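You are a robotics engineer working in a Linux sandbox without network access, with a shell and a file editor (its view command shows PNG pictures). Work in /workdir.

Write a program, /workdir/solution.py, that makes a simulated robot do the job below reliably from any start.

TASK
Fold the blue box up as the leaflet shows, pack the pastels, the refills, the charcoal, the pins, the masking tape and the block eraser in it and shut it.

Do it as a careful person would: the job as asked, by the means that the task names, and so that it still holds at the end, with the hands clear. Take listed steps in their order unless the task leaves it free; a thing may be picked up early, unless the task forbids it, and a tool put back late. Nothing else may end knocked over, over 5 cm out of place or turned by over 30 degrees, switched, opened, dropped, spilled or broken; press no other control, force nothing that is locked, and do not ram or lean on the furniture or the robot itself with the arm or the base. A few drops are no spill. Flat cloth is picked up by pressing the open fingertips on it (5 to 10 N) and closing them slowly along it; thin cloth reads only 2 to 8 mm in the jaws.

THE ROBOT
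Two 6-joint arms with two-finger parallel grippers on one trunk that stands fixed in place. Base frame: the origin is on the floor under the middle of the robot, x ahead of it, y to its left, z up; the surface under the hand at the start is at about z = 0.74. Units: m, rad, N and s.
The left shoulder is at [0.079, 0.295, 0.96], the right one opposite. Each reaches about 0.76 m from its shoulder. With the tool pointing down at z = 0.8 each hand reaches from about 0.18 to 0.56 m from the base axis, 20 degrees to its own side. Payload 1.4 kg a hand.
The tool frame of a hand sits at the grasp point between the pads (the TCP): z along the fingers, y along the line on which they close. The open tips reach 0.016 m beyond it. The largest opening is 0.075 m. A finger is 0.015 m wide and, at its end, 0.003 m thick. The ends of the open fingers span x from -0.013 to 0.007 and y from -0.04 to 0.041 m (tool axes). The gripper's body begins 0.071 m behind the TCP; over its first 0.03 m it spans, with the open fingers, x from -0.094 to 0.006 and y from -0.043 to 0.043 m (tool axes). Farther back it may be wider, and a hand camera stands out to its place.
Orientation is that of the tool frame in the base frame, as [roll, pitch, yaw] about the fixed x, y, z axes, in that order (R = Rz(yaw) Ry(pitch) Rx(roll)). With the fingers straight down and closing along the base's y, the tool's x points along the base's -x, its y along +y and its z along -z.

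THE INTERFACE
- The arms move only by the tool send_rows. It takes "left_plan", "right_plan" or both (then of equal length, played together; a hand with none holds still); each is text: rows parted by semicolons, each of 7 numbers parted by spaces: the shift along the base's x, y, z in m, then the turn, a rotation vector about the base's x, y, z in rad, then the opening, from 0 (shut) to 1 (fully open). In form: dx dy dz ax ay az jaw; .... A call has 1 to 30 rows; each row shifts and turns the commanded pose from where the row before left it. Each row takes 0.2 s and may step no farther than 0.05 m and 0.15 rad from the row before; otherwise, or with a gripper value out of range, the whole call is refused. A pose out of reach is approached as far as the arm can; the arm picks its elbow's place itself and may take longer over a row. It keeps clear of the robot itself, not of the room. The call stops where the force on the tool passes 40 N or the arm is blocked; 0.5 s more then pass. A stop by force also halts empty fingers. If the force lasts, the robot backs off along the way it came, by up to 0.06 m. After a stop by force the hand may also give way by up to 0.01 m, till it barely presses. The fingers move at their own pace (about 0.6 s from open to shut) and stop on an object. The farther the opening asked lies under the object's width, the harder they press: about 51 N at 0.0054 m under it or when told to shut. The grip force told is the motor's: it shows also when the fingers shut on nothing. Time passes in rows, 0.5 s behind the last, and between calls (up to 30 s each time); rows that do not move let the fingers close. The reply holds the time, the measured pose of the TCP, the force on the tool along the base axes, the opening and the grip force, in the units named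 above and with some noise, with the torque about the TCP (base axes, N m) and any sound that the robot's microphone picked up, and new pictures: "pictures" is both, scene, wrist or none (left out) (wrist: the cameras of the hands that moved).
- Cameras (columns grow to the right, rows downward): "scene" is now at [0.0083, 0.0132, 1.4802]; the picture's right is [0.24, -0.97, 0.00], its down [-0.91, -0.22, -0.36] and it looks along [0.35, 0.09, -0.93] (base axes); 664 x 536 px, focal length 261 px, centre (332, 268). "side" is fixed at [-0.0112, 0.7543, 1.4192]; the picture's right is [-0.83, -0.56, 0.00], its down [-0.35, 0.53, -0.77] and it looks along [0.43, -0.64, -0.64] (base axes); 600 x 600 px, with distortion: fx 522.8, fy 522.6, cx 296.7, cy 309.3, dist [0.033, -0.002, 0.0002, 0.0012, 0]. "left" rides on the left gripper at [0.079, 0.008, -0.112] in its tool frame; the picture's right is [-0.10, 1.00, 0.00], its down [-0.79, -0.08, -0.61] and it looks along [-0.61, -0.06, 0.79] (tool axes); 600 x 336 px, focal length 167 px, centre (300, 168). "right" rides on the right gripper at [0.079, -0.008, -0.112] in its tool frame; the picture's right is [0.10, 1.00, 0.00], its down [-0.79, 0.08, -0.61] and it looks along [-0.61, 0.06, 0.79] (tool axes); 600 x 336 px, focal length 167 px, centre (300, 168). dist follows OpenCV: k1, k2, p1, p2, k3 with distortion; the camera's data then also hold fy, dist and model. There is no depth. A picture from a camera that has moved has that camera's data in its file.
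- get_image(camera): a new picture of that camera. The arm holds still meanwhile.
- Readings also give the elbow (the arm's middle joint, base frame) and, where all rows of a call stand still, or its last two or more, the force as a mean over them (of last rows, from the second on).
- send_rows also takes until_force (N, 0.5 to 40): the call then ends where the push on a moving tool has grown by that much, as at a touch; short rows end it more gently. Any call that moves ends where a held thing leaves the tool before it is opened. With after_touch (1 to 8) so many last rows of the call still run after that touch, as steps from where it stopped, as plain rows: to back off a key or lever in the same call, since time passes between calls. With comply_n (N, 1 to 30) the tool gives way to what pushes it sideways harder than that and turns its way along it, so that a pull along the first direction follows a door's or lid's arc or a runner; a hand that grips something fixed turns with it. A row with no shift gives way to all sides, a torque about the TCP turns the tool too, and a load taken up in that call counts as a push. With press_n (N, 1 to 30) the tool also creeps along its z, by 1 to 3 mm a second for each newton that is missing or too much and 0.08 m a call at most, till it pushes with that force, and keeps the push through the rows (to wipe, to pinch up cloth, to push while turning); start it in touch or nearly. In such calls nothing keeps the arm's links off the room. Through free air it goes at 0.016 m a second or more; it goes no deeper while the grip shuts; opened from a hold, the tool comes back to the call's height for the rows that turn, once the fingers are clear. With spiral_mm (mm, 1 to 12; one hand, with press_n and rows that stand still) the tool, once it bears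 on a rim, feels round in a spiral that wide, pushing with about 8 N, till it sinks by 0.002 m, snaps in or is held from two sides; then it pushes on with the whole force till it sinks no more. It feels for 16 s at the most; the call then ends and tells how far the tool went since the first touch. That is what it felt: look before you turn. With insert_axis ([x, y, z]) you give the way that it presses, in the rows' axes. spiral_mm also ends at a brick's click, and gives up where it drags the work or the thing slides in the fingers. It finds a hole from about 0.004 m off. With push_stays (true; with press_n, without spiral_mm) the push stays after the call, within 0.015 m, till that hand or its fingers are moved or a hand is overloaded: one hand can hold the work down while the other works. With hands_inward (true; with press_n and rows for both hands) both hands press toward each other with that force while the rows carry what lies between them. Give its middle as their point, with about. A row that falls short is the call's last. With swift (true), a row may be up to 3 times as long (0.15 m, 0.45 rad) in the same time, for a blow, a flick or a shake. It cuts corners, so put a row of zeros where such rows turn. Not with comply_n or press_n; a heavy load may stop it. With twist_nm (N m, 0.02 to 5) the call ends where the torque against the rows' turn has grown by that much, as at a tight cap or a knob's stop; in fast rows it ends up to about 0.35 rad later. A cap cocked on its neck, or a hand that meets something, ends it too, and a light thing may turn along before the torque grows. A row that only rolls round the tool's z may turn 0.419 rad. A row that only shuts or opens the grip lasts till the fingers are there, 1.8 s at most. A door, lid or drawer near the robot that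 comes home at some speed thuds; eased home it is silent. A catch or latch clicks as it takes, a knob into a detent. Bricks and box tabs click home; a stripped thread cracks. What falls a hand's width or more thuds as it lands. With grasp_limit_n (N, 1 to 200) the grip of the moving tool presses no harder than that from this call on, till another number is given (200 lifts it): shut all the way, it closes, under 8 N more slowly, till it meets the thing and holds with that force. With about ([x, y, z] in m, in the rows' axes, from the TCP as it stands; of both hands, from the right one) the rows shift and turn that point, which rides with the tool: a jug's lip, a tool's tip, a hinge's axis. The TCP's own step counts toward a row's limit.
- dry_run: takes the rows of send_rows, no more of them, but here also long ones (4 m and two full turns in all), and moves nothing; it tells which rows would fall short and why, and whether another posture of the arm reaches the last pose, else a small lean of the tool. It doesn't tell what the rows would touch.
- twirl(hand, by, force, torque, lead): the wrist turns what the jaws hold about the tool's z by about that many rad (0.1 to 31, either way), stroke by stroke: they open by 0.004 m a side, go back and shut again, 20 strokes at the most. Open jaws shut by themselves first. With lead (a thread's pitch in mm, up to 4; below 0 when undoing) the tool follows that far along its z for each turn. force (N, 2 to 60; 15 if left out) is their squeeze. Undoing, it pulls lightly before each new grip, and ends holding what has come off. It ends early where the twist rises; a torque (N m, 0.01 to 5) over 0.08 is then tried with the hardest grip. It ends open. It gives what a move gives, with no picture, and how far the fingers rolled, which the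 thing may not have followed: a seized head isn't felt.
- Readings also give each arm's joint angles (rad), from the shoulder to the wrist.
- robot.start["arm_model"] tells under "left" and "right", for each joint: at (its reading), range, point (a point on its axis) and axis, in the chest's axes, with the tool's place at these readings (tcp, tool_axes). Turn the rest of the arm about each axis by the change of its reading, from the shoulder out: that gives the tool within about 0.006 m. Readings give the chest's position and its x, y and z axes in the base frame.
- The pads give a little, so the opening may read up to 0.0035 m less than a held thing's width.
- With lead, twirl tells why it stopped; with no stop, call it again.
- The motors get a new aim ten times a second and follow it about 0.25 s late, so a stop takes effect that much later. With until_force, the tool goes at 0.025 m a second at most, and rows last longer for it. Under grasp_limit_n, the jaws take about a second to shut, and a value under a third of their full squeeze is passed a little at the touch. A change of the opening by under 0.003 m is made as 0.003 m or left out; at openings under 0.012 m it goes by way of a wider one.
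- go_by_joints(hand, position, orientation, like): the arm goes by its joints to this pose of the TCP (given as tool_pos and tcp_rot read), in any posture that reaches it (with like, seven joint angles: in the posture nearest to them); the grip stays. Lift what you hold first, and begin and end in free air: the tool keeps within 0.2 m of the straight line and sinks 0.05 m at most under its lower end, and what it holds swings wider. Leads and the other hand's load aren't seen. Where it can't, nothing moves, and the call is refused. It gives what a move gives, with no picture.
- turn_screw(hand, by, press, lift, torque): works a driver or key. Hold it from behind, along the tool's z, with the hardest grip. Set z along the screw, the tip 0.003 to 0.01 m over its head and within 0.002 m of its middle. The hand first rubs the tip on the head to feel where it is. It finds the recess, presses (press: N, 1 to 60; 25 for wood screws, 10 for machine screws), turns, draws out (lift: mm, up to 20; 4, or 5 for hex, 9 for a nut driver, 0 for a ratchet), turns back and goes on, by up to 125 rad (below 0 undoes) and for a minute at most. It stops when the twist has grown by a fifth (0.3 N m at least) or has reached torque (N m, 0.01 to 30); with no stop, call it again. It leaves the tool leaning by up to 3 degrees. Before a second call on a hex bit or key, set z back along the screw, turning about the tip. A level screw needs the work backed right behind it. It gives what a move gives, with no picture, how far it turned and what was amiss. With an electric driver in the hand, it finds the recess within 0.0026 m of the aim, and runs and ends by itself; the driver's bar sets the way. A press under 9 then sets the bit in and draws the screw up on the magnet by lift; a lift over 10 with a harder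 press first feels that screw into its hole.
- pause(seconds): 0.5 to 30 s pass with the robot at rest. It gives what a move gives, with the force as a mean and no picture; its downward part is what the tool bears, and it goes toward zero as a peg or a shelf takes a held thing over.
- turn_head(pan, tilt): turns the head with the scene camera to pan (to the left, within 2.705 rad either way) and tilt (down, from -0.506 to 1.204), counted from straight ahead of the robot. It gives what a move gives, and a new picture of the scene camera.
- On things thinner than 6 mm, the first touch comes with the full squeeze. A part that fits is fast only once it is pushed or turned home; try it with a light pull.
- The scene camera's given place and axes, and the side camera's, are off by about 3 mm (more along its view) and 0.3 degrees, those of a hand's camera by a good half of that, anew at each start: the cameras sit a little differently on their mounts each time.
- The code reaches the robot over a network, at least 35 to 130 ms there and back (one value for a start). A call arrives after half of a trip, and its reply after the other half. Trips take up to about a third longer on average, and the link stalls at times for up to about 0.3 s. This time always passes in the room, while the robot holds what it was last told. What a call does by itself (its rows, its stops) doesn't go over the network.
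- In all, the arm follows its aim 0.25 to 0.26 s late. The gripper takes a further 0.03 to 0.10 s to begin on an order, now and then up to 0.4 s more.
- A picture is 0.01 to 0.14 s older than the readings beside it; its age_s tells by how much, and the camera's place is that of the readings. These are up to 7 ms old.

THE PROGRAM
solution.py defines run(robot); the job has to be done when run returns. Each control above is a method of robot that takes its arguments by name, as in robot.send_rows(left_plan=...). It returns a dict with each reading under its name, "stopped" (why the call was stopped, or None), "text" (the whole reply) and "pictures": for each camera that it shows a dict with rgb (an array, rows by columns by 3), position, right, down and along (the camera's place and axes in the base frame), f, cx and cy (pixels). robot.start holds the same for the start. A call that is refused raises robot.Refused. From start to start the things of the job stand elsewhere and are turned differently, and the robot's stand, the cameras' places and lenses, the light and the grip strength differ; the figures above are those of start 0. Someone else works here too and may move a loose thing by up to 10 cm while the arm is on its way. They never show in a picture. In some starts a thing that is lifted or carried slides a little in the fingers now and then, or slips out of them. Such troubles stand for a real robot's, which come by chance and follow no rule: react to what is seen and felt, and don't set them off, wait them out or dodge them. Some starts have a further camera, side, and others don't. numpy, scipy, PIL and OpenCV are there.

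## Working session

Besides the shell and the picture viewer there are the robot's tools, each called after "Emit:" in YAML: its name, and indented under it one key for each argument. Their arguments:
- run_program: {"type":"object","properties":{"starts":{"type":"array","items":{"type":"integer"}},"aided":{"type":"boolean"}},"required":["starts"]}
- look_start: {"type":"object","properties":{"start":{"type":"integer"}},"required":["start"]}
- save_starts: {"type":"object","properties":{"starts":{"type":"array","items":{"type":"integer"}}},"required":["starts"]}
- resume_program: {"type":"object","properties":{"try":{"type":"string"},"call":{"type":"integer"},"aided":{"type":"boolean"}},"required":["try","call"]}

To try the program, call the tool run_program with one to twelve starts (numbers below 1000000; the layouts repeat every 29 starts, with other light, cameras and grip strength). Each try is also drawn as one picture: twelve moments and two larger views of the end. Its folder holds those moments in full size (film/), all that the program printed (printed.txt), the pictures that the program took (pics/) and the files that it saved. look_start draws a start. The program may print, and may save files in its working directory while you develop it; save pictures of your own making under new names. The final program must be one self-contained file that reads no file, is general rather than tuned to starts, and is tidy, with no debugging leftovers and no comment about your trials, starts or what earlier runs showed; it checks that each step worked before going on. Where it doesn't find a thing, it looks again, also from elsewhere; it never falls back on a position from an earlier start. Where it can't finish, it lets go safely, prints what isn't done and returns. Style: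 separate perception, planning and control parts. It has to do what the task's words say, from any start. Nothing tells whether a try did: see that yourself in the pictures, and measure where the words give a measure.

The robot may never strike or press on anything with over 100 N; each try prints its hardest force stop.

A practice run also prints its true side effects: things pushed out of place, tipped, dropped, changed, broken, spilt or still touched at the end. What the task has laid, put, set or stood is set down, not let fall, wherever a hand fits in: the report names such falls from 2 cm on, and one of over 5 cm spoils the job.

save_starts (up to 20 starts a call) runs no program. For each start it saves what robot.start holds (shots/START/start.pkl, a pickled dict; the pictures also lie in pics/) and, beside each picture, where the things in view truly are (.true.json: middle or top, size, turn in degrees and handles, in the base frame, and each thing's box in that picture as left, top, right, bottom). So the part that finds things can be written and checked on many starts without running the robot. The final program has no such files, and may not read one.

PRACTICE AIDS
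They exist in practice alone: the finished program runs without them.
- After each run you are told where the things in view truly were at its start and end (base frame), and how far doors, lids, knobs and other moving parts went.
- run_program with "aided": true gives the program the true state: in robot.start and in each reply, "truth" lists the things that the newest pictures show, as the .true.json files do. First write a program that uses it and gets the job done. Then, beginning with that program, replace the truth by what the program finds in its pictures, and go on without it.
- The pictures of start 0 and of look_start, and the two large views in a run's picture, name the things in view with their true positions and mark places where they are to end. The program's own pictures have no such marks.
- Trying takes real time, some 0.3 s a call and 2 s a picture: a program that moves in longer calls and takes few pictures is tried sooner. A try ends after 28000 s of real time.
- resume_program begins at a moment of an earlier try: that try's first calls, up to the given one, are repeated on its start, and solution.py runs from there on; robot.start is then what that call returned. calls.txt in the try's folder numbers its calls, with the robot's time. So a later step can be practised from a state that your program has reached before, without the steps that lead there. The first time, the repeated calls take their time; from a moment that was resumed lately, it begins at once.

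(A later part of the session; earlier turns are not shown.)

```bash
cd /workdir; python3 -c "
import json,glob,pickle
for s in range(29):
    th={}
    for f in glob.glob(f'shots/{s}/pics/*.true.json'):
        for t in json.load(open(f))['things']: th[t['name']]=t
    st=pickle.load(open(f'shots/{s}/start.pkl','rb'))
    print(s, list(st['pictures']), st['left_tool_pos'], st['right_tool_pos'], st['chest position'], st['head pan, tilt'])
    for n,t in th.items():
        if 'size' in t: print('    ',n,t.get('centre',t.get('top')),t['size'],t['yaw'])
        elif s==0: print('    ',t)
" | head -330
```

```text
0 ['scene', 'right', 'left', 'side'] [0.3327, 0.2142, 0.9538] [0.2761, -0.4405, 0.9525] [0.0001, -0.0, 0.96] [0.237, 1.201]
     blue box [0.448, -0.008, 0.741] [0.193, 0.148, 0.003] 14.0
     pastels [0.371, 0.411, 0.753] [0.072, 0.04, 0.017] -77.0
     blue box inside [0.448, -0.006, 0.743] [0.166, 0.111] 14.0
     refills [0.54, -0.273, 0.753] [0.07, 0.02, 0.016] 94.0
     charcoal [0.455, 0.424, 0.753] [0.068, 0.028, 0.016] -87.0
     pins [0.455, -0.273, 0.753] [0.04, 0.04, 0.017] 84.0
     masking tape [0.539, 0.437, 0.754] [0.041, 0.041, 0.018] -78.0
     block eraser [0.37, -0.273, 0.753] [0.052, 0.022, 0.016] 93.0
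     {'name': 'blue box lid flap', 'centre': [0.381, 0.262, 0.741], 'handles': [[0.378, 0.274, 0.741]], 'moves': 'turns', 'axis': [0.97, 0.24, 0.0], 'pivot': [0.385, 0.244, 0.741], 'now': 0.0, 'shut_open': [90.0, 0.0], 'box': [308, 65, 355, 149]}
     {'name': 'blue box left lid wing', 'centre': [0.295, 0.153, 0.741], 'handles': [[0.279, 0.16, 0.741]], 'moves': 'turns', 'axis': [-0.24, 0.97, 0.0], 'pivot': [0.313, 0.155, 0.741], 'now': 0.0, 'shut_open': [90.0, 0.0], 'box': [241, 47, 303, 100]}
     {'name': 'blue box lid', 'centre': [0.402, 0.177, 0.741], 'moves': 'turns', 'axis': [0.97, 0.24, 0.0], 'pivot': [0.419, 0.11, 0.741], 'now': 0.0, 'shut_open': [90.0, 0.0], 'box': [241, 65, 340, 169]}
     {'name': 'blue box back wall', 'centre': [0.424, 0.087, 0.741], 'moves': 'turns', 'axis': [0.97, 0.24, 0.0], 'pivot': [0.43, 0.064, 0.741], 'now': -0.0, 'shut_open': [90.0, 0.0], 'box': [220, 99, 287, 176]}
     {'name': 'blue box left back ear', 'centre': [0.308, 0.057, 0.741], 'handles': [[0.312, 0.079, 0.741]], 'moves': 'turns', 'axis': [0.97, 0.24, 0.0], 'pivot': [0.314, 0.031, 0.741], 'now': 0.0, 'shut_open': [90.0, 0.0], 'box': [202, 79, 240, 108]}
     {'name': 'blue box right lid wing', 'centre': [0.508, 0.206, 0.741], 'handles': [[0.518, 0.22, 0.741]], 'moves': 'turns', 'axis': [0.24, -0.97, 0.0], 'pivot': [0.491, 0.199, 0.741], 'now': 0.0, 'shut_open': [90.0, 0.0], 'box': [289, 152, 337, 174]}
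     {'name': 'blue box right back ear', 'centre': [0.541, 0.115, 0.741], 'handles': [[0.532, 0.134, 0.741]], 'moves': 'turns', 'axis': [0.97, 0.24, 0.0], 'pivot': [0.548, 0.09, 0.741], 'now': 0.0, 'shut_open': [90.0, 0.0], 'box': [271, 170, 295, 187]}
     cork pad [0.455, -0.273, 0.742] [0.116, 0.26, 0.005] 90.0
1 ['scene', 'right', 'left', 'side'] [0.2827, 0.4258, 0.9772] [0.3782, -0.2197, 0.9539] [0.0002, 0.0001, 0.9602] [-0.26, 1.129]
     blue box [0.463, -0.062, 0.741] [0.193, 0.148, 0.003] 42.0
     pastels [0.514, 0.29, 0.753] [0.072, 0.04, 0.017] 92.0
     blue box inside [0.462, -0.06, 0.743] [0.166, 0.111] 42.0
     refills [0.359, -0.353, 0.753] [0.07, 0.02, 0.016] 174.0
     charcoal [0.429, 0.293, 0.753] [0.068, 0.028, 0.016] 82.0
     pins [0.344, -0.437, 0.753] [0.04, 0.04, 0.017] 164.0
     masking tape [0.344, 0.295, 0.754] [0.041, 0.041, 0.018] 91.0
     block eraser [0.329, -0.52, 0.753] [0.052, 0.022, 0.016] 173.0
     cork pad [0.344, -0.437, 0.742] [0.116, 0.26, 0.005] 170.0
     felt pad [0.429, 0.293, 0.742] [0.116, 0.26, 0.005] 88.0
2 ['scene', 'right', 'left', 'side'] [0.2707, 0.0482, 0.9527] [0.3236, -0.2272, 1.0176] [0.0, -0.0, 0.9599] [-0.265, 1.052]
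     blue box [0.443, -0.15, 0.741] [0.193, 0.148, 0.003] 36.0
     pastels [0.52, 0.209, 0.753] [0.072, 0.04, 0.017] 96.0
     blue box inside [0.442, -0.148, 0.743] [0.166, 0.111] 36.0
     refills [0.479, -0.407, 0.753] [0.07, 0.02, 0.016] -174.0
     charcoal [0.435, 0.207, 0.753] [0.068, 0.028, 0.016] 86.0
     pins [0.481, -0.492, 0.753] [0.04, 0.04, 0.017] 176.0
     masking tape [0.35, 0.204, 0.754] [0.041, 0.041, 0.018] 95.0
     block eraser [0.484, -0.577, 0.753] [0.052, 0.022, 0.016] -175.0
3 ['scene', 'right', 'left', 'side'] [0.2603, 0.0867, 1.0043] [0.2999, -0.5581, 0.9535] [-0.0001, -0.0002, 0.96] [-0.089, 1.075]
     blue box [0.386, -0.085, 0.741] [0.193, 0.148, 0.003] -24.0
     pastels [0.402, 0.311, 0.753] [0.072, 0.04, 0.017] -100.0
     blue box inside [0.387, -0.084, 0.743] [0.166, 0.111] -24.0
     refills [0.38, -0.385, 0.753] [0.07, 0.02, 0.016] -81.0
     charcoal [0.484, 0.291, 0.753] [0.068, 0.028, 0.016] -110.0
     pins [0.465, -0.378, 0.753] [0.04, 0.04, 0.017] -91.0
     masking tape [0.567, 0.271, 0.754] [0.041, 0.041, 0.018] -101.0
     block eraser [0.55, -0.371, 0.753] [0.052, 0.022, 0.016] -82.0
     square button [0.53, -0.585, 0.748] [0.016, 0.016, 0.015] -90.0
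     rocker button [0.53, -0.53, 0.748] [0.03, 0.015, 0.015] -90.0
     cork pad [0.465, -0.378, 0.742] [0.116, 0.26, 0.005] -85.0
4 ['scene', 'right', 'left', 'side'] [0.2749, 0.0093, 0.9532] [0.2029, -0.5163, 1.0121] [0.0001, 0.0002, 0.9601] [-0.129, 0.983]
     blue box [0.455, -0.202, 0.741] [0.193, 0.148, 0.003] -13.0
     pastels [0.333, 0.23, 0.753] [0.072, 0.04, 0.017] -92.0
     blue box inside [0.455, -0.2, 0.743] [0.166, 0.111] -13.0
     refills [0.463, -0.474, 0.753] [0.07, 0.02, 0.016] -85.0
     charcoal [0.417, 0.222, 0.753] [0.068, 0.028, 0.016] -102.0
     pins [0.548, -0.472, 0.753] [0.04, 0.04, 0.017] -95.0
     masking tape [0.502, 0.214, 0.754] [0.041, 0.041, 0.018] -93.0
     block eraser [0.633, -0.47, 0.753] [0.052, 0.022, 0.016] -86.0
     felt pad [0.417, 0.222, 0.742] [0.116, 0.26, 0.005] -96.0
5 ['scene', 'right', 'left', 'side'] [0.281, 0.4251, 0.9749] [0.2885, -0.5677, 0.9532] [0.0, 0.0, 0.9599] [-0.065, 0.929]
     blue box [0.441, -0.107, 0.741] [0.193, 0.148, 0.003] 6.0
     pastels [0.598, 0.316, 0.753] [0.072, 0.04, 0.017] 93.0
     blue box inside [0.441, -0.105, 0.743] [0.166, 0.111] 6.0
     refills [0.484, -0.518, 0.753] [0.07, 0.02, 0.016] 32.0
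     charcoal [0.513, 0.318, 0.753] [0.068, 0.028, 0.016] 83.0
     pins [0.444, -0.443, 0.753] [0.04, 0.04, 0.017] 22.0
     masking tape [0.428, 0.32, 0.754] [0.041, 0.041, 0.018] 92.0
     block eraser [0.404, -0.368, 0.753] [0.052, 0.022, 0.016] 31.0
     cork pad [0.444, -0.443, 0.742] [0.116, 0.26, 0.005] 28.0
     felt pad [0.513, 0.318, 0.742] [0.116, 0.26, 0.005] 89.0
     square button [0.63, -0.53, 0.748] [0.016, 0.016, 0.015] -90.0
     rocker button [0.58, -0.53, 0.748] [0.03, 0.015, 0.015] -90.0
     handset back shell [0.553, -0.74, 0.75] [0.196, 0.056, 0.02] -90.0
     big round button [0.63, -0.585, 0.748] [0.028, 0.028, 0.015] -90.0
6 ['scene', 'right', 'left', 'side'] [0.3592, 0.169, 0.9525] [0.3043, -0.1381, 0.9732] [0.0002, -0.0, 0.9601] [0.059, 1.068]
     blue box [0.444, -0.031, 0.741] [0.193, 0.148, 0.003] -11.0
     pastels [0.505, 0.389, 0.753] [0.072, 0.04, 0.017] 85.0
     blue box inside [0.444, -0.029, 0.743] [0.166, 0.111] -11.0
     refills [0.486, -0.366, 0.753] [0.07, 0.02, 0.016] 68.0
     charcoal [0.421, 0.402, 0.753] [0.068, 0.028, 0.016] 75.0
     pins [0.41, -0.328, 0.753] [0.04, 0.04, 0.017] 58.0
     masking tape [0.337, 0.416, 0.754] [0.041, 0.041, 0.018] 84.0
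     block eraser [0.333, -0.291, 0.753] [0.052, 0.022, 0.016] 67.0
7 ['scene', 'right', 'left', 'side'] [0.317, 0.105, 0.9529] [0.3389, -0.2035, 0.9526] [0.0001, 0.0, 0.96] [-0.134, 1.045]
     blue box [0.463, -0.107, 0.741] [0.193, 0.148, 0.003] 12.0
     pastels [0.578, 0.291, 0.753] [0.072, 0.04, 0.017] 76.0
     blue box inside [0.463, -0.106, 0.743] [0.166, 0.111] 12.0
     refills [0.314, -0.414, 0.753] [0.07, 0.02, 0.016] -84.0
     charcoal [0.498, 0.317, 0.753] [0.068, 0.028, 0.016] 66.0
     pins [0.399, -0.411, 0.753] [0.04, 0.04, 0.017] -94.0
     masking tape [0.417, 0.343, 0.754] [0.041, 0.041, 0.018] 75.0
     block eraser [0.484, -0.408, 0.753] [0.052, 0.022, 0.016] -85.0
8 ['scene', 'right', 'left', 'side'] [0.3423, 0.5055, 0.9521] [0.3534, -0.1763, 0.9529] [0.0, 0.0, 0.9601] [0.009, 0.937]
     blue box [0.389, -0.069, 0.741] [0.193, 0.148, 0.003] -10.0
     pastels [0.442, 0.316, 0.753] [0.072, 0.04, 0.017] -68.0
     blue box inside [0.389, -0.067, 0.743] [0.166, 0.111] -10.0
     refills [0.335, -0.362, 0.753] [0.07, 0.02, 0.016] -89.0
     charcoal [0.523, 0.342, 0.753] [0.068, 0.028, 0.016] -78.0
     pins [0.419, -0.366, 0.753] [0.04, 0.04, 0.017] -99.0
     masking tape [0.603, 0.368, 0.754] [0.041, 0.041, 0.018] -69.0
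     block eraser [0.504, -0.37, 0.753] [0.052, 0.022, 0.016] -90.0
     cork pad [0.419, -0.366, 0.742] [0.116, 0.26, 0.005] -93.0
9 ['scene', 'right', 'left', 'side'] [0.2336, 0.4874, 0.9952] [0.2797, -0.4289, 1.0061] [0.0, 0.0, 0.9601] [0.075, 0.812]
     blue box [0.511, 0.05, 0.741] [0.193, 0.148, 0.003] 4.0
     pastels [0.444, 0.441, 0.753] [0.072, 0.04, 0.017] -86.0
     blue box inside [0.51, 0.052, 0.743] [0.166, 0.111] 4.0
     refills [0.426, -0.267, 0.753] [0.07, 0.02, 0.016] -82.0
     charcoal [0.529, 0.44, 0.753] [0.068, 0.028, 0.016] -96.0
     pins [0.511, -0.261, 0.753] [0.04, 0.04, 0.017] -92.0
     masking tape [0.614, 0.439, 0.754] [0.041, 0.041, 0.018] -87.0
     block eraser [0.596, -0.254, 0.753] [0.052, 0.022, 0.016] -83.0
     cork pad [0.511, -0.261, 0.742] [0.116, 0.26, 0.005] -86.0
     felt pad [0.529, 0.44, 0.742] [0.116, 0.26, 0.005] -90.0
     square button [0.63, -0.435, 0.748] [0.016, 0.016, 0.015] -90.0
     rocker button [0.63, -0.38, 0.748] [0.03, 0.015, 0.015] -90.0
     handset back shell [0.603, -0.59, 0.75] [0.196, 0.056, 0.02] -90.0
10 ['scene', 'right', 'left', 'side'] [0.3835, 0.2159, 0.9533] [0.2703, -0.4524, 0.9527] [-0.0, -0.0002, 0.96] [0.126, 1.018]
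     blue box [0.499, -0.008, 0.741] [0.193, 0.148, 0.003] 2.0
     pastels [0.362, 0.369, 0.753] [0.072, 0.04, 0.017] -64.0
     blue box inside [0.499, -0.006, 0.743] [0.166, 0.111] 2.0
     refills [0.41, -0.303, 0.753] [0.07, 0.02, 0.016] -89.0
     charcoal [0.441, 0.4, 0.753] [0.068, 0.028, 0.016] -74.0
     pins [0.495, -0.307, 0.753] [0.04, 0.04, 0.017] -99.0
     masking tape [0.52, 0.431, 0.754] [0.041, 0.041, 0.018] -65.0
     block eraser [0.58, -0.311, 0.753] [0.052, 0.022, 0.016] -90.0
     felt pad [0.441, 0.4, 0.742] [0.116, 0.26, 0.005] -68.0
11 ['scene', 'right', 'left', 'side'] [0.3602, 0.4742, 0.9515] [0.2812, -0.1809, 1.0276] [-0.0001, -0.0, 0.96] [-0.063, 1.047]
     blue box [0.442, -0.112, 0.741] [0.193, 0.148, 0.003] 6.0
     pastels [0.335, 0.273, 0.753] [0.072, 0.04, 0.017] -92.0
     blue box inside [0.442, -0.111, 0.743] [0.166, 0.111] 6.0
     refills [0.307, -0.39, 0.753] [0.07, 0.02, 0.016] -79.0
     charcoal [0.42, 0.265, 0.753] [0.068, 0.028, 0.016] -102.0
     pins [0.392, -0.38, 0.753] [0.04, 0.04, 0.017] -89.0
     masking tape [0.504, 0.256, 0.754] [0.041, 0.041, 0.018] -93.0
     block eraser [0.476, -0.37, 0.753] [0.052, 0.022, 0.016] -80.0
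     felt pad [0.42, 0.265, 0.742] [0.116, 0.26, 0.005] -96.0
     cork pad [0.392, -0.38, 0.742] [0.116, 0.26, 0.005] -83.0
12 ['scene', 'right', 'left', 'side'] [0.2984, 0.1498, 0.9794] [0.3171, -0.1058, 0.9907] [-0.0001, 0.0001, 0.96] [-0.021, 1.005]
     blue box [0.494, -0.007, 0.741] [0.193, 0.148, 0.003] 9.0
     pastels [0.398, 0.354, 0.753] [0.072, 0.04, 0.017] -83.0
     blue box inside [0.493, -0.005, 0.743] [0.166, 0.111] 9.0
     refills [0.422, -0.255, 0.753] [0.07, 0.02, 0.016] -165.0
     charcoal [0.483, 0.359, 0.753] [0.068, 0.028, 0.016] -93.0
     pins [0.439, -0.338, 0.753] [0.04, 0.04, 0.017] -175.0
     masking tape [0.568, 0.364, 0.754] [0.041, 0.041, 0.018] -84.0
     block eraser [0.456, -0.421, 0.753] [0.052, 0.022, 0.016] -166.0
13 ['scene', 'right', 'left', 'side'] [0.2683, 0.0498, 0.9532] [0.3676, -0.2691, 0.9529] [0.0, -0.0001, 0.9599] [-0.197, 1.107]
     blue box [0.424, -0.102, 0.741] [0.193, 0.148, 0.003] -13.0
     pastels [0.472, 0.266, 0.753] [0.072, 0.04, 0.017] 94.0
     blue box inside [0.424, -0.1, 0.743] [0.166, 0.111] -13.0
     refills [0.271, -0.377, 0.753] [0.07, 0.02, 0.016] -87.0
     charcoal [0.387, 0.266, 0.753] [0.068, 0.028, 0.016] 84.0
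     pins [0.356, -0.379, 0.753] [0.04, 0.04, 0.017] -97.0
     masking tape [0.302, 0.265, 0.754] [0.041, 0.041, 0.018] 93.0
     block eraser [0.441, -0.381, 0.753] [0.052, 0.022, 0.016] -88.0
     cork pad [0.356, -0.379, 0.742] [0.116, 0.26, 0.005] -91.0
14 ['scene', 'right', 'left', 'side'] [0.2397, 0.4853, 0.9746] [0.3176, -0.1078, 0.9539] [-0.0001, -0.0001, 0.9599] [0.241, 0.89]
     blue box [0.481, 0.011, 0.741] [0.193, 0.148, 0.003] 3.0
     pastels [0.65, 0.409, 0.753] [0.072, 0.04, 0.017] 94.0
     blue box inside [0.481, 0.013, 0.743] [0.166, 0.111] 3.0
     refills [0.379, -0.25, 0.753] [0.07, 0.02, 0.016] -91.0
     charcoal [0.565, 0.409, 0.753] [0.068, 0.028, 0.016] 84.0
     pins [0.464, -0.258, 0.753] [0.04, 0.04, 0.017] -101.0
     masking tape [0.48, 0.41, 0.754] [0.041, 0.041, 0.018] 93.0
     block eraser [0.549, -0.266, 0.753] [0.052, 0.022, 0.016] -92.0
     cork pad [0.464, -0.258, 0.742] [0.116, 0.26, 0.005] -95.0
15 ['scene', 'right', 'left', 'side'] [0.3091, 0.1254, 1.0017] [0.3337, -0.5165, 0.9528] [-0.0, 0.0, 0.96] [0.257, 1.115]
     blue box [0.461, -0.035, 0.741] [0.193, 0.148, 0.003] 5.0
     pastels [0.296, 0.383, 0.753] [0.072, 0.04, 0.017] -89.0
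     blue box inside [0.461, -0.033, 0.743] [0.166, 0.111] 5.0
     refills [0.513, -0.319, 0.753] [0.07, 0.02, 0.016] -76.0
     charcoal [0.381, 0.378, 0.753] [0.068, 0.028, 0.016] -99.0
     pins [0.597, -0.304, 0.753] [0.04, 0.04, 0.017] -86.0
     masking tape [0.466, 0.373, 0.754] [0.041, 0.041, 0.018] -90.0
     block eraser [0.681, -0.289, 0.753] [0.052, 0.022, 0.016] -77.0
     handset back shell [0.553, -0.64, 0.75] [0.196, 0.056, 0.02] -90.0
     square button [0.58, -0.485, 0.748] [0.016, 0.016, 0.015] -90.0
16 ['scene', 'right', 'left', 'side'] [0.3325, 0.5184, 0.952] [0.3555, -0.173, 0.9532] [0.0001, 0.0002, 0.9598] [0.112, 1.114]
     blue box [0.465, -0.056, 0.741] [0.193, 0.148, 0.003] -19.0
     pastels [0.431, 0.383, 0.753] [0.072, 0.04, 0.017] -84.0
     blue box inside [0.465, -0.054, 0.743] [0.166, 0.111] -19.0
     refills [0.592, -0.382, 0.753] [0.07, 0.02, 0.016] 81.0
     charcoal [0.516, 0.386, 0.753] [0.068, 0.028, 0.016] -94.0
     pins [0.509, -0.364, 0.753] [0.04, 0.04, 0.017] 71.0
     masking tape [0.601, 0.389, 0.754] [0.041, 0.041, 0.018] -85.0
     block eraser [0.427, -0.345, 0.753] [0.052, 0.022, 0.016] 80.0
     felt pad [0.516, 0.386, 0.742] [0.116, 0.26, 0.005] -88.0
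17 ['scene', 'right', 'left', 'side'] [0.2687, 0.4467, 1.0188] [0.3053, -0.135, 0.9808] [-0.0, -0.0001, 0.9602] [-0.152, 1.134]
     blue box [0.427, -0.032, 0.741] [0.193, 0.148, 0.003] -19.0
     pastels [0.414, 0.355, 0.753] [0.072, 0.04, 0.017] -94.0
     blue box inside [0.427, -0.031, 0.743] [0.166, 0.111] -19.0
     refills [0.405, -0.332, 0.753] [0.07, 0.02, 0.016] 138.0
     charcoal [0.499, 0.342, 0.753] [0.068, 0.028, 0.016] -104.0
     pins [0.343, -0.391, 0.753] [0.04, 0.04, 0.017] 127.0
     masking tape [0.583, 0.33, 0.754] [0.041, 0.041, 0.018] -95.0
     block eraser [0.281, -0.45, 0.753] [0.052, 0.022, 0.016] 137.0
18 ['scene', 'right', 'left', 'side'] [0.3511, 0.1827, 0.9528] [0.2612, -0.0783, 0.9957] [-0.0001, -0.0001, 0.9599] [0.023, 1.016]
     blue box [0.495, -0.001, 0.741] [0.193, 0.148, 0.003] 18.0
     pastels [0.379, 0.394, 0.753] [0.072, 0.04, 0.017] -85.0
     blue box inside [0.495, 0.001, 0.743] [0.166, 0.111] 18.0
     refills [0.408, -0.298, 0.753] [0.07, 0.02, 0.016] -77.0
     charcoal [0.464, 0.396, 0.753] [0.068, 0.028, 0.016] -95.0
     pins [0.492, -0.285, 0.753] [0.04, 0.04, 0.017] -87.0
     masking tape [0.549, 0.398, 0.754] [0.041, 0.041, 0.018] -86.0
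     block eraser [0.576, -0.272, 0.753] [0.052, 0.022, 0.016] -78.0
19 ['scene', 'right', 'left', 'side'] [0.2395, 0.49, 1.0117] [0.3191, -0.102, 0.9527] [0.0, 0.0001, 0.9599] [0.131, 0.981]
     blue box [0.486, 0.036, 0.741] [0.193, 0.148, 0.003] 4.0
     pastels [0.467, 0.422, 0.753] [0.072, 0.04, 0.017] -89.0
     blue box inside [0.486, 0.037, 0.743] [0.166, 0.111] 4.0
     refills [0.438, -0.275, 0.753] [0.07, 0.02, 0.016] -70.0
     charcoal [0.552, 0.418, 0.753] [0.068, 0.028, 0.016] -99.0
     pins [0.519, -0.251, 0.753] [0.04, 0.04, 0.017] -80.0
     masking tape [0.637, 0.414, 0.754] [0.041, 0.041, 0.018] -90.0
     block eraser [0.601, -0.227, 0.753] [0.052, 0.022, 0.016] -71.0
     cork pad [0.519, -0.251, 0.742] [0.116, 0.26, 0.005] -74.0
20 ['scene', 'right', 'left', 'side'] [0.2791, 0.1837, 1.0152] [0.3181, -0.101, 0.9532] [0.0, 0.0001, 0.96] [-0.077, 1.201]
     blue box [0.469, 0.044, 0.741] [0.193, 0.148, 0.003] -13.0
     pastels [0.45, 0.408, 0.753] [0.072, 0.04, 0.017] 104.0
     blue box inside [0.47, 0.046, 0.743] [0.166, 0.111] -13.0
     refills [0.43, -0.321, 0.753] [0.07, 0.02, 0.016] 77.0
     charcoal [0.366, 0.394, 0.753] [0.068, 0.028, 0.016] 94.0
     pins [0.348, -0.295, 0.753] [0.04, 0.04, 0.017] 67.0
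     masking tape [0.282, 0.38, 0.754] [0.041, 0.041, 0.018] 103.0
     block eraser [0.267, -0.27, 0.753] [0.052, 0.022, 0.016] 76.0
     cork pad [0.348, -0.295, 0.742] [0.116, 0.26, 0.005] 73.0
21 ['scene', 'right', 'left', 'side'] [0.3474, 0.1879, 0.9529] [0.3098, -0.1237, 0.953] [-0.0001, 0.0001, 0.9598] [0.147, 1.04]
     blue box [0.445, -0.019, 0.741] [0.193, 0.148, 0.003] 13.0
     pastels [0.34, 0.435, 0.753] [0.072, 0.04, 0.017] -110.0
     blue box inside [0.444, -0.017, 0.743] [0.166, 0.111] 13.0
     refills [0.597, -0.295, 0.753] [0.07, 0.02, 0.016] 91.0
     charcoal [0.418, 0.401, 0.753] [0.068, 0.028, 0.016] -120.0
     pins [0.512, -0.291, 0.753] [0.04, 0.04, 0.017] 81.0
     masking tape [0.496, 0.366, 0.754] [0.041, 0.041, 0.018] -111.0
     block eraser [0.427, -0.287, 0.753] [0.052, 0.022, 0.016] 90.0
22 ['scene', 'right', 'left', 'side'] [0.2564, 0.4683, 0.9785] [0.266, -0.4578, 0.9528] [-0.0, -0.0001, 0.9599] [0.208, 1.087]
     blue box [0.435, -0.014, 0.741] [0.193, 0.148, 0.003] -5.0
     pastels [0.509, 0.404, 0.753] [0.072, 0.04, 0.017] -108.0
     blue box inside [0.435, -0.012, 0.743] [0.166, 0.111] -5.0
     refills [0.446, -0.318, 0.753] [0.07, 0.02, 0.016] -82.0
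     charcoal [0.588, 0.373, 0.753] [0.068, 0.028, 0.016] -118.0
     pins [0.531, -0.312, 0.753] [0.04, 0.04, 0.017] -92.0
     masking tape [0.667, 0.341, 0.754] [0.041, 0.041, 0.018] -109.0
     block eraser [0.616, -0.306, 0.753] [0.052, 0.022, 0.016] -83.0
     cork pad [0.531, -0.312, 0.742] [0.116, 0.26, 0.005] -86.0
     rocker button [0.58, -0.43, 0.748] [0.03, 0.015, 0.015] -90.0
     square button [0.58, -0.485, 0.748] [0.016, 0.016, 0.015] -90.0
     handset back shell [0.553, -0.64, 0.75] [0.196, 0.056, 0.02] -90.0
23 ['scene', 'right', 'left', 'side'] [0.2828, 0.4222, 0.997] [0.2853, -0.5694, 0.9532] [0.0001, 0.0001, 0.9598] [-0.021, 1.201]
     blue box [0.426, -0.134, 0.741] [0.193, 0.148, 0.003] 4.0
     pastels [0.297, 0.326, 0.753] [0.072, 0.04, 0.017] -86.0
     blue box inside [0.425, -0.132, 0.743] [0.166, 0.111] 4.0
     refills [0.337, -0.394, 0.753] [0.07, 0.02, 0.016] -95.0
     charcoal [0.382, 0.326, 0.753] [0.068, 0.028, 0.016] -96.0
     pins [0.421, -0.408, 0.753] [0.04, 0.04, 0.017] -105.0
     masking tape [0.467, 0.327, 0.754] [0.041, 0.041, 0.018] -87.0
     block eraser [0.505, -0.422, 0.753] [0.052, 0.022, 0.016] -96.0
     felt pad [0.382, 0.326, 0.742] [0.116, 0.26, 0.005] -90.0
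     cork pad [0.421, -0.408, 0.742] [0.116, 0.26, 0.005] -99.0
     square button [0.58, -0.53, 0.748] [0.016, 0.016, 0.015] -90.0
     rocker button [0.53, -0.53, 0.748] [0.03, 0.015, 0.015] -90.0
     handset back shell [0.503, -0.74, 0.75] [0.196, 0.056, 0.02] -90.0
     big round button [0.58, -0.585, 0.748] [0.028, 0.028, 0.015] -90.0
24 ['scene', 'right', 'left', 'side'] [0.2822, 0.4309, 0.9514] [0.3432, -0.1951, 0.9531] [0.0001, -0.0, 0.9598] [-0.157, 1.155]
     blue box [0.503, -0.121, 0.741] [0.193, 0.148, 0.003] 17.0
     pastels [0.437, 0.319, 0.753] [0.072, 0.04, 0.017] -79.0
     blue box inside [0.503, -0.119, 0.743] [0.166, 0.111] 17.0
     refills [0.508, -0.483, 0.753] [0.07, 0.02, 0.016] 55.0
     charcoal [0.521, 0.328, 0.753] [0.068, 0.028, 0.016] -89.0
     pins [0.442, -0.43, 0.753] [0.04, 0.04, 0.017] 45.0
     masking tape [0.606, 0.338, 0.754] [0.041, 0.041, 0.018] -80.0
     block eraser [0.375, -0.377, 0.753] [0.052, 0.022, 0.016] 54.0
25 ['scene', 'right', 'left', 'side'] [0.2932, 0.4058, 0.9518] [0.3133, -0.2414, 1.0015] [-0.0002, 0.0001, 0.96] [-0.244, 0.887]
     blue box [0.453, -0.115, 0.741] [0.193, 0.148, 0.003] -3.0
     pastels [0.511, 0.247, 0.753] [0.072, 0.04, 0.017] -99.0
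     blue box inside [0.453, -0.114, 0.743] [0.166, 0.111] -3.0
     refills [0.317, -0.465, 0.753] [0.07, 0.02, 0.016] -101.0
     charcoal [0.594, 0.228, 0.753] [0.068, 0.028, 0.016] -109.0
     pins [0.4, -0.487, 0.753] [0.04, 0.04, 0.017] -111.0
     masking tape [0.677, 0.209, 0.754] [0.041, 0.041, 0.018] -100.0
     block eraser [0.482, -0.508, 0.753] [0.052, 0.022, 0.016] -102.0
26 ['scene', 'right', 'left', 'side'] [0.3162, 0.1089, 0.9925] [0.2388, -0.4862, 1.0151] [0.0, 0.0001, 0.96] [0.003, 1.087]
     blue box [0.392, -0.101, 0.741] [0.193, 0.148, 0.003] -8.0
     pastels [0.433, 0.326, 0.753] [0.072, 0.04, 0.017] 96.0
     blue box inside [0.393, -0.1, 0.743] [0.166, 0.111] -8.0
     refills [0.447, -0.374, 0.753] [0.07, 0.02, 0.016] -104.0
     charcoal [0.348, 0.323, 0.753] [0.068, 0.028, 0.016] 86.0
     pins [0.528, -0.4, 0.753] [0.04, 0.04, 0.017] -114.0
     masking tape [0.263, 0.32, 0.754] [0.041, 0.041, 0.018] 95.0
     block eraser [0.608, -0.427, 0.753] [0.052, 0.022, 0.016] -105.0
     felt pad [0.348, 0.323, 0.742] [0.116, 0.26, 0.005] 92.0
27 ['scene', 'right', 'left', 'side'] [0.2953, 0.5612, 0.9531] [0.322, -0.0934, 0.953] [0.0001, -0.0, 0.96] [0.009, 1.016]
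     blue box [0.437, 0.067, 0.741] [0.193, 0.148, 0.003] -6.0
     pastels [0.503, 0.459, 0.753] [0.072, 0.04, 0.017] -117.0
     blue box inside [0.437, 0.069, 0.743] [0.166, 0.111] -6.0
     refills [0.351, -0.376, 0.753] [0.07, 0.02, 0.016] -4.0
     charcoal [0.576, 0.414, 0.753] [0.068, 0.028, 0.016] -127.0
     pins [0.362, -0.291, 0.753] [0.04, 0.04, 0.017] -14.0
     masking tape [0.648, 0.37, 0.754] [0.041, 0.041, 0.018] -118.0
     block eraser [0.374, -0.207, 0.753] [0.052, 0.022, 0.016] -5.0
     cork pad [0.362, -0.291, 0.742] [0.116, 0.26, 0.005] -8.0
28 ['scene', 'right', 'left', 'side'] [0.2709, 0.0368, 0.9533] [0.3521, -0.3118, 0.9526] [-0.0, 0.0, 0.9598] [-0.147, 1.047]
     blue box [0.415, -0.186, 0.741] [0.193, 0.148, 0.003] -5.0
     pastels [0.33, 0.211, 0.753] [0.072, 0.04, 0.017] -60.0
     blue box inside [0.415, -0.185, 0.743] [0.166, 0.111] -5.0
     refills [0.343, -0.48, 0.753] [0.07, 0.02, 0.016] -67.0
     charcoal [0.407, 0.248, 0.753] [0.068, 0.028, 0.016] -70.0
     pins [0.423, -0.452, 0.753] [0.04, 0.04, 0.017] -77.0
     masking tape [0.483, 0.285, 0.754] [0.041, 0.041, 0.018] -61.0
     block eraser [0.503, -0.424, 0.753] [0.052, 0.022, 0.016] -68.0
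     cork pad [0.423, -0.452, 0.742] [0.116, 0.26, 0.005] -71.0
```

```bash
cd /workdir; mkdir -p tmp; python3 -c "
import cv2,numpy as np
ims=[]
for s in range(12):
    im=cv2.imread(f'shots/{s}/pics/000_scene.png')
    ims.append(im[0:360,100:600])
g=np.vstack([np.hstack(ims[i*3:i*3+3]) for i in range(4)])
cv2.imwrite('tmp/a.png',g)
"
```

```text
(no output)
```

View /workdir/tmp/a.png

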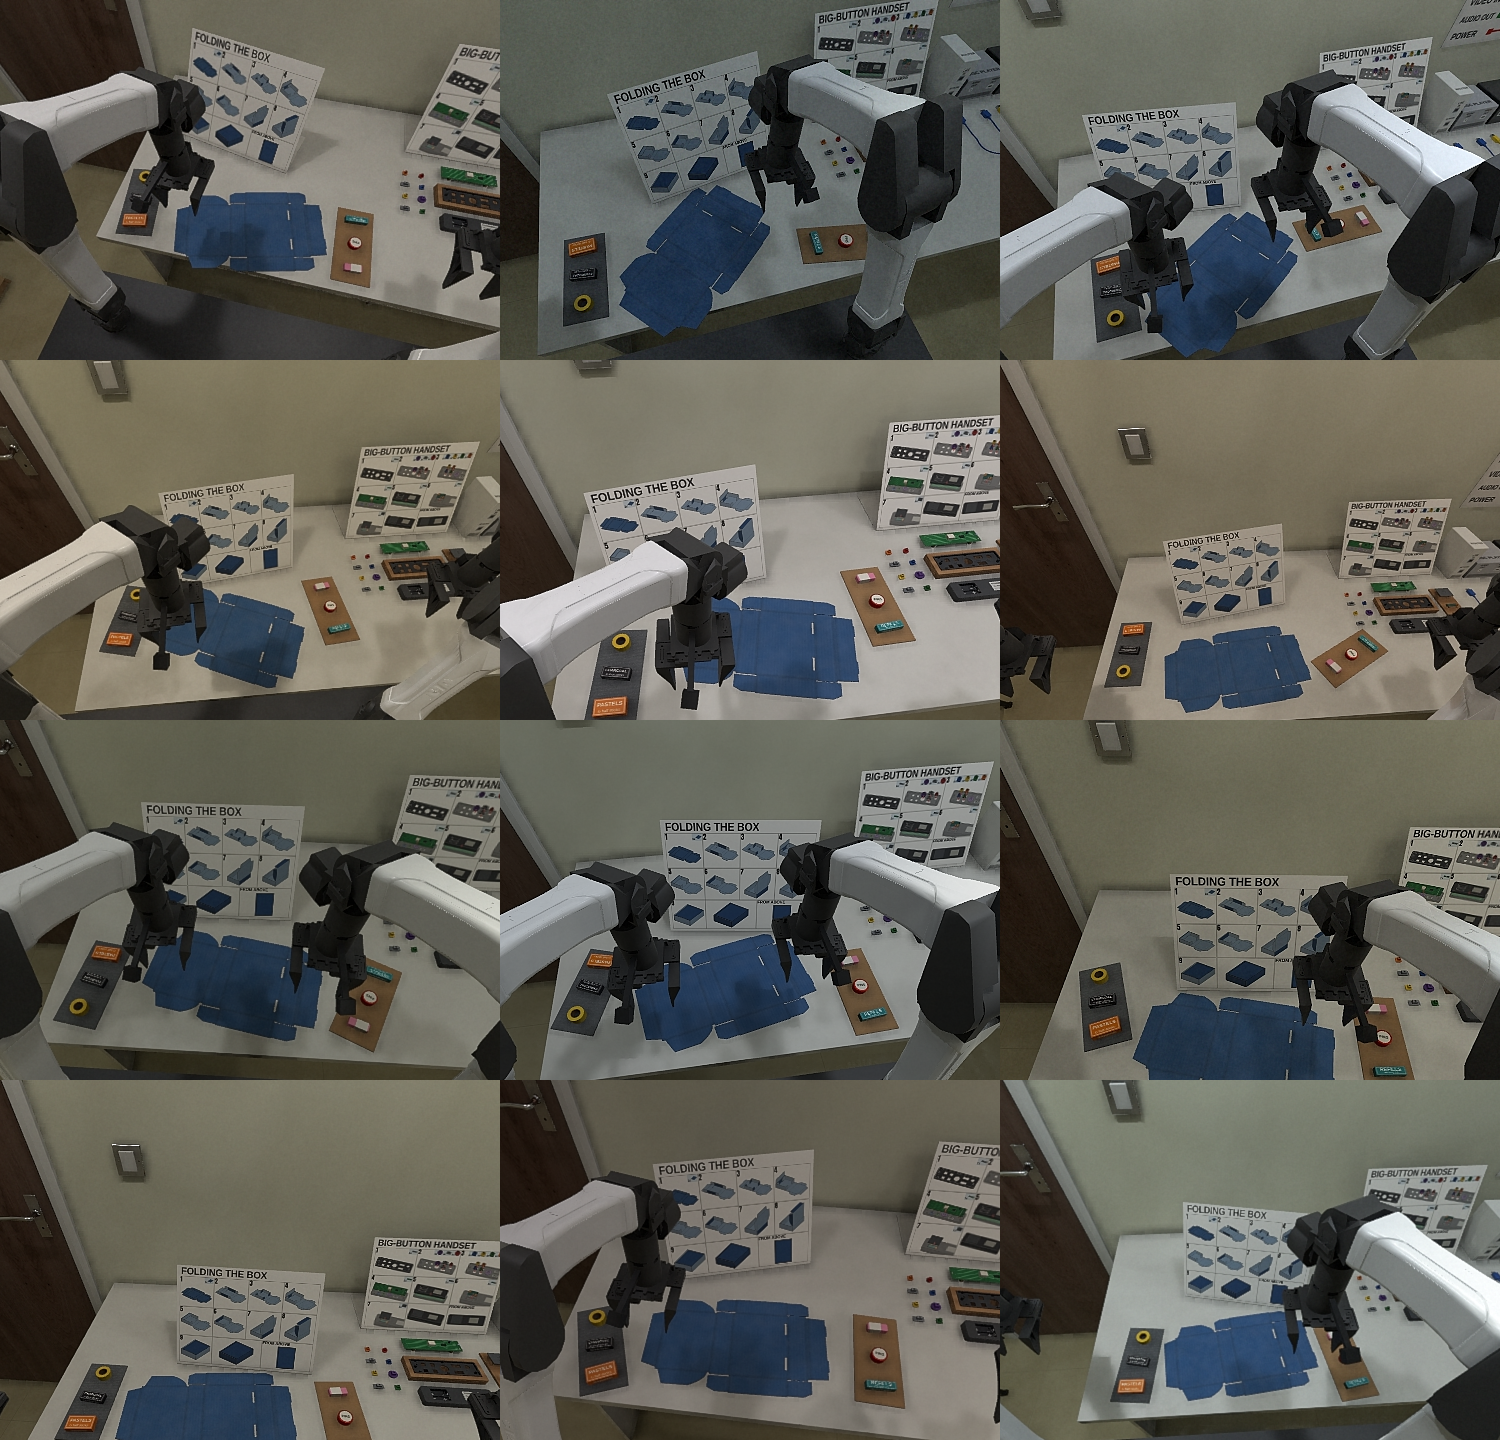

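```bash
cd /workdir; python3 -c "
import cv2,numpy as np
ims=[]
for s in [5,7,9,11,12,14]:
    im=cv2.imread(f'shots/{s}/pics/000_side.png')
    ims.append(im)
g=np.vstack([np.hstack(ims[i*3:i*3+3]) for i in range(2)])
cv2.imwrite('tmp/a.png',g)
im=cv2.imread('shots/7/pics/000_scene.png')[90:340,200:450]
cv2.imwrite('tmp/b.png',cv2.resize(im,None,fx=5,fy=5,interpolation=cv2.INTER_CUBIC))
"; cat shots/5/pics/000_scene.true.json | python3 -m json.tool --compact | sed 's/},{/}\n{/g'; cat shots/5/pics/000_side.true.json | python3 -m json.tool --compact | sed 's/},{/}\n{/g'
```

```text
{"time_s":0.0,"things":[{"name":"blue box","centre":[0.441,-0.107,0.741],"size":[0.193,0.148,0.003],"yaw":6.0,"tilt":0,"foot_top_z":[0.74,0.743],"box":[328,277,383,334]}
{"name":"pastels","centre":[0.598,0.316,0.753],"size":[0.072,0.04,0.017],"yaw":93.0,"tilt":0,"foot_top_z":[0.745,0.762],"box":[222,264,245,277]}
{"name":"blue box inside","top":[0.441,-0.105,0.743],"size":[0.166,0.111],"yaw":6.0}
{"name":"refills","centre":[0.484,-0.518,0.753],"size":[0.07,0.02,0.016],"yaw":32.0,"tilt":0,"foot_top_z":[0.745,0.761],"box":[457,275,479,293]}
{"name":"charcoal","centre":[0.513,0.318,0.753],"size":[0.068,0.028,0.016],"yaw":83.0,"tilt":0,"foot_top_z":[0.745,0.761],"box":[218,285,241,295]}
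{"name":"pins","centre":[0.444,-0.443,0.753],"size":[0.04,0.04,0.017],"yaw":22.0,"tilt":0,"foot_top_z":[0.745,0.762],"box":[445,288,458,301]}
{"name":"masking tape","centre":[0.428,0.32,0.754],"size":[0.041,0.041,0.018],"yaw":92.0,"tilt":0,"foot_top_z":[0.745,0.763],"box":[217,305,232,319]}
{"name":"block eraser","centre":[0.404,-0.368,0.753],"size":[0.052,0.022,0.016],"yaw":31.0,"tilt":0,"foot_top_z":[0.745,0.761],"box":[425,299,442,314]}
{"name":"cork pad","centre":[0.444,-0.443,0.742],"size":[0.116,0.26,0.005],"yaw":28.0,"tilt":0,"foot_top_z":[0.74,0.745],"box":[411,269,488,328]}
{"name":"felt pad","centre":[0.513,0.318,0.742],"size":[0.116,0.26,0.005],"yaw":89.0,"tilt":0,"foot_top_z":[0.74,0.745],"box":[204,262,252,328]}
{"name":"square button","centre":[0.58,-0.585,0.748],"size":[0.016,0.016,0.015],"yaw":-90.0,"tilt":0,"foot_top_z":[0.74,0.755]}
{"name":"rocker button","centre":[0.58,-0.53,0.748],"size":[0.03,0.015,0.015],"yaw":-90.0,"tilt":0,"foot_top_z":[0.74,0.755],"box":[456,261,465,266]}
{"name":"blue box lid flap","centre":[0.413,0.17,0.741],"handles":[[0.411,0.182,0.741]],"moves":"turns","axis":[0.99,0.1,0.0],"pivot":[0.414,0.151,0.741],"now":0.0,"shut_open":[90.0,0.0],"box":[264,292,278,340]}
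{"name":"handset back shell","centre":[0.553,-0.74,0.75],"size":[0.196,0.056,0.02],"yaw":-90.0,"tilt":0,"foot_top_z":[0.74,0.76],"box":[489,257,540,274]}
{"name":"big round button","centre":[0.63,-0.585,0.748],"size":[0.028,0.028,0.015],"yaw":-90.0,"tilt":0,"foot_top_z":[0.74,0.755],"box":[465,250,473,256]}
{"name":"square button","centre":[0.63,-0.53,0.748],"size":[0.016,0.016,0.015],"yaw":-90.0,"tilt":0,"foot_top_z":[0.74,0.755]}]}
{"time_s":0.0,"things":[{"name":"blue box","centre":[0.441,-0.107,0.741],"size":[0.193,0.148,0.003],"yaw":6.0,"tilt":0,"foot_top_z":[0.74,0.743],"box":[232,280,360,349]}
{"name":"pastels","centre":[0.598,0.316,0.753],"size":[0.072,0.04,0.017],"yaw":93.0,"tilt":0,"foot_top_z":[0.745,0.762],"box":[226,496,272,563]}
{"name":"blue box inside","top":[0.441,-0.105,0.743],"size":[0.166,0.111],"yaw":6.0}
{"name":"refills","centre":[0.484,-0.518,0.753],"size":[0.07,0.02,0.016],"yaw":32.0,"tilt":0,"foot_top_z":[0.745,0.761],"box":[220,199,248,217]}
{"name":"charcoal","centre":[0.513,0.318,0.753],"size":[0.068,0.028,0.016],"yaw":83.0,"tilt":0,"foot_top_z":[0.745,0.761],"box":[303,487,333,544]}
{"name":"pins","centre":[0.444,-0.443,0.753],"size":[0.04,0.04,0.017],"yaw":22.0,"tilt":0,"foot_top_z":[0.745,0.762],"box":[248,213,266,229]}
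{"name":"masking tape","centre":[0.428,0.32,0.754],"size":[0.041,0.041,0.018],"yaw":92.0,"tilt":0,"foot_top_z":[0.745,0.763],"box":[366,483,401,521]}
{"name":"block eraser","centre":[0.404,-0.368,0.753],"size":[0.052,0.022,0.016],"yaw":31.0,"tilt":0,"foot_top_z":[0.745,0.761],"box":[270,227,294,243]}
{"name":"cork pad","centre":[0.444,-0.443,0.742],"size":[0.116,0.26,0.005],"yaw":28.0,"tilt":0,"foot_top_z":[0.74,0.745],"box":[203,197,317,257]}
{"name":"felt pad","centre":[0.513,0.318,0.742],"size":[0.116,0.26,0.005],"yaw":89.0,"tilt":0,"foot_top_z":[0.74,0.745],"box":[206,464,435,588]}
{"name":"square button","centre":[0.58,-0.585,0.748],"size":[0.016,0.016,0.015],"yaw":-90.0,"tilt":0,"foot_top_z":[0.74,0.755],"box":[186,198,194,205]}
{"name":"rocker button","centre":[0.58,-0.53,0.748],"size":[0.03,0.015,0.015],"yaw":-90.0,"tilt":0,"foot_top_z":[0.74,0.755],"box":[189,207,196,218]}
{"name":"blue box lid flap","centre":[0.413,0.17,0.741],"handles":[[0.411,0.182,0.741]],"moves":"turns","axis":[0.99,0.1,0.0],"pivot":[0.414,0.151,0.741],"now":0.0,"shut_open":[90.0,0.0],"box":[297,397,410,444]}
{"name":"handset back shell","centre":[0.553,-0.74,0.75],"size":[0.196,0.056,0.02],"yaw":-90.0,"tilt":0,"foot_top_z":[0.74,0.76],"box":[180,154,210,194]}
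{"name":"big round button","centre":[0.63,-0.585,0.748],"size":[0.028,0.028,0.015],"yaw":-90.0,"tilt":0,"foot_top_z":[0.74,0.755],"box":[162,200,175,209]}
{"name":"square button","centre":[0.63,-0.53,0.748],"size":[0.016,0.016,0.015],"yaw":-90.0,"tilt":0,"foot_top_z":[0.74,0.755],"box":[166,210,174,219]}]}
```

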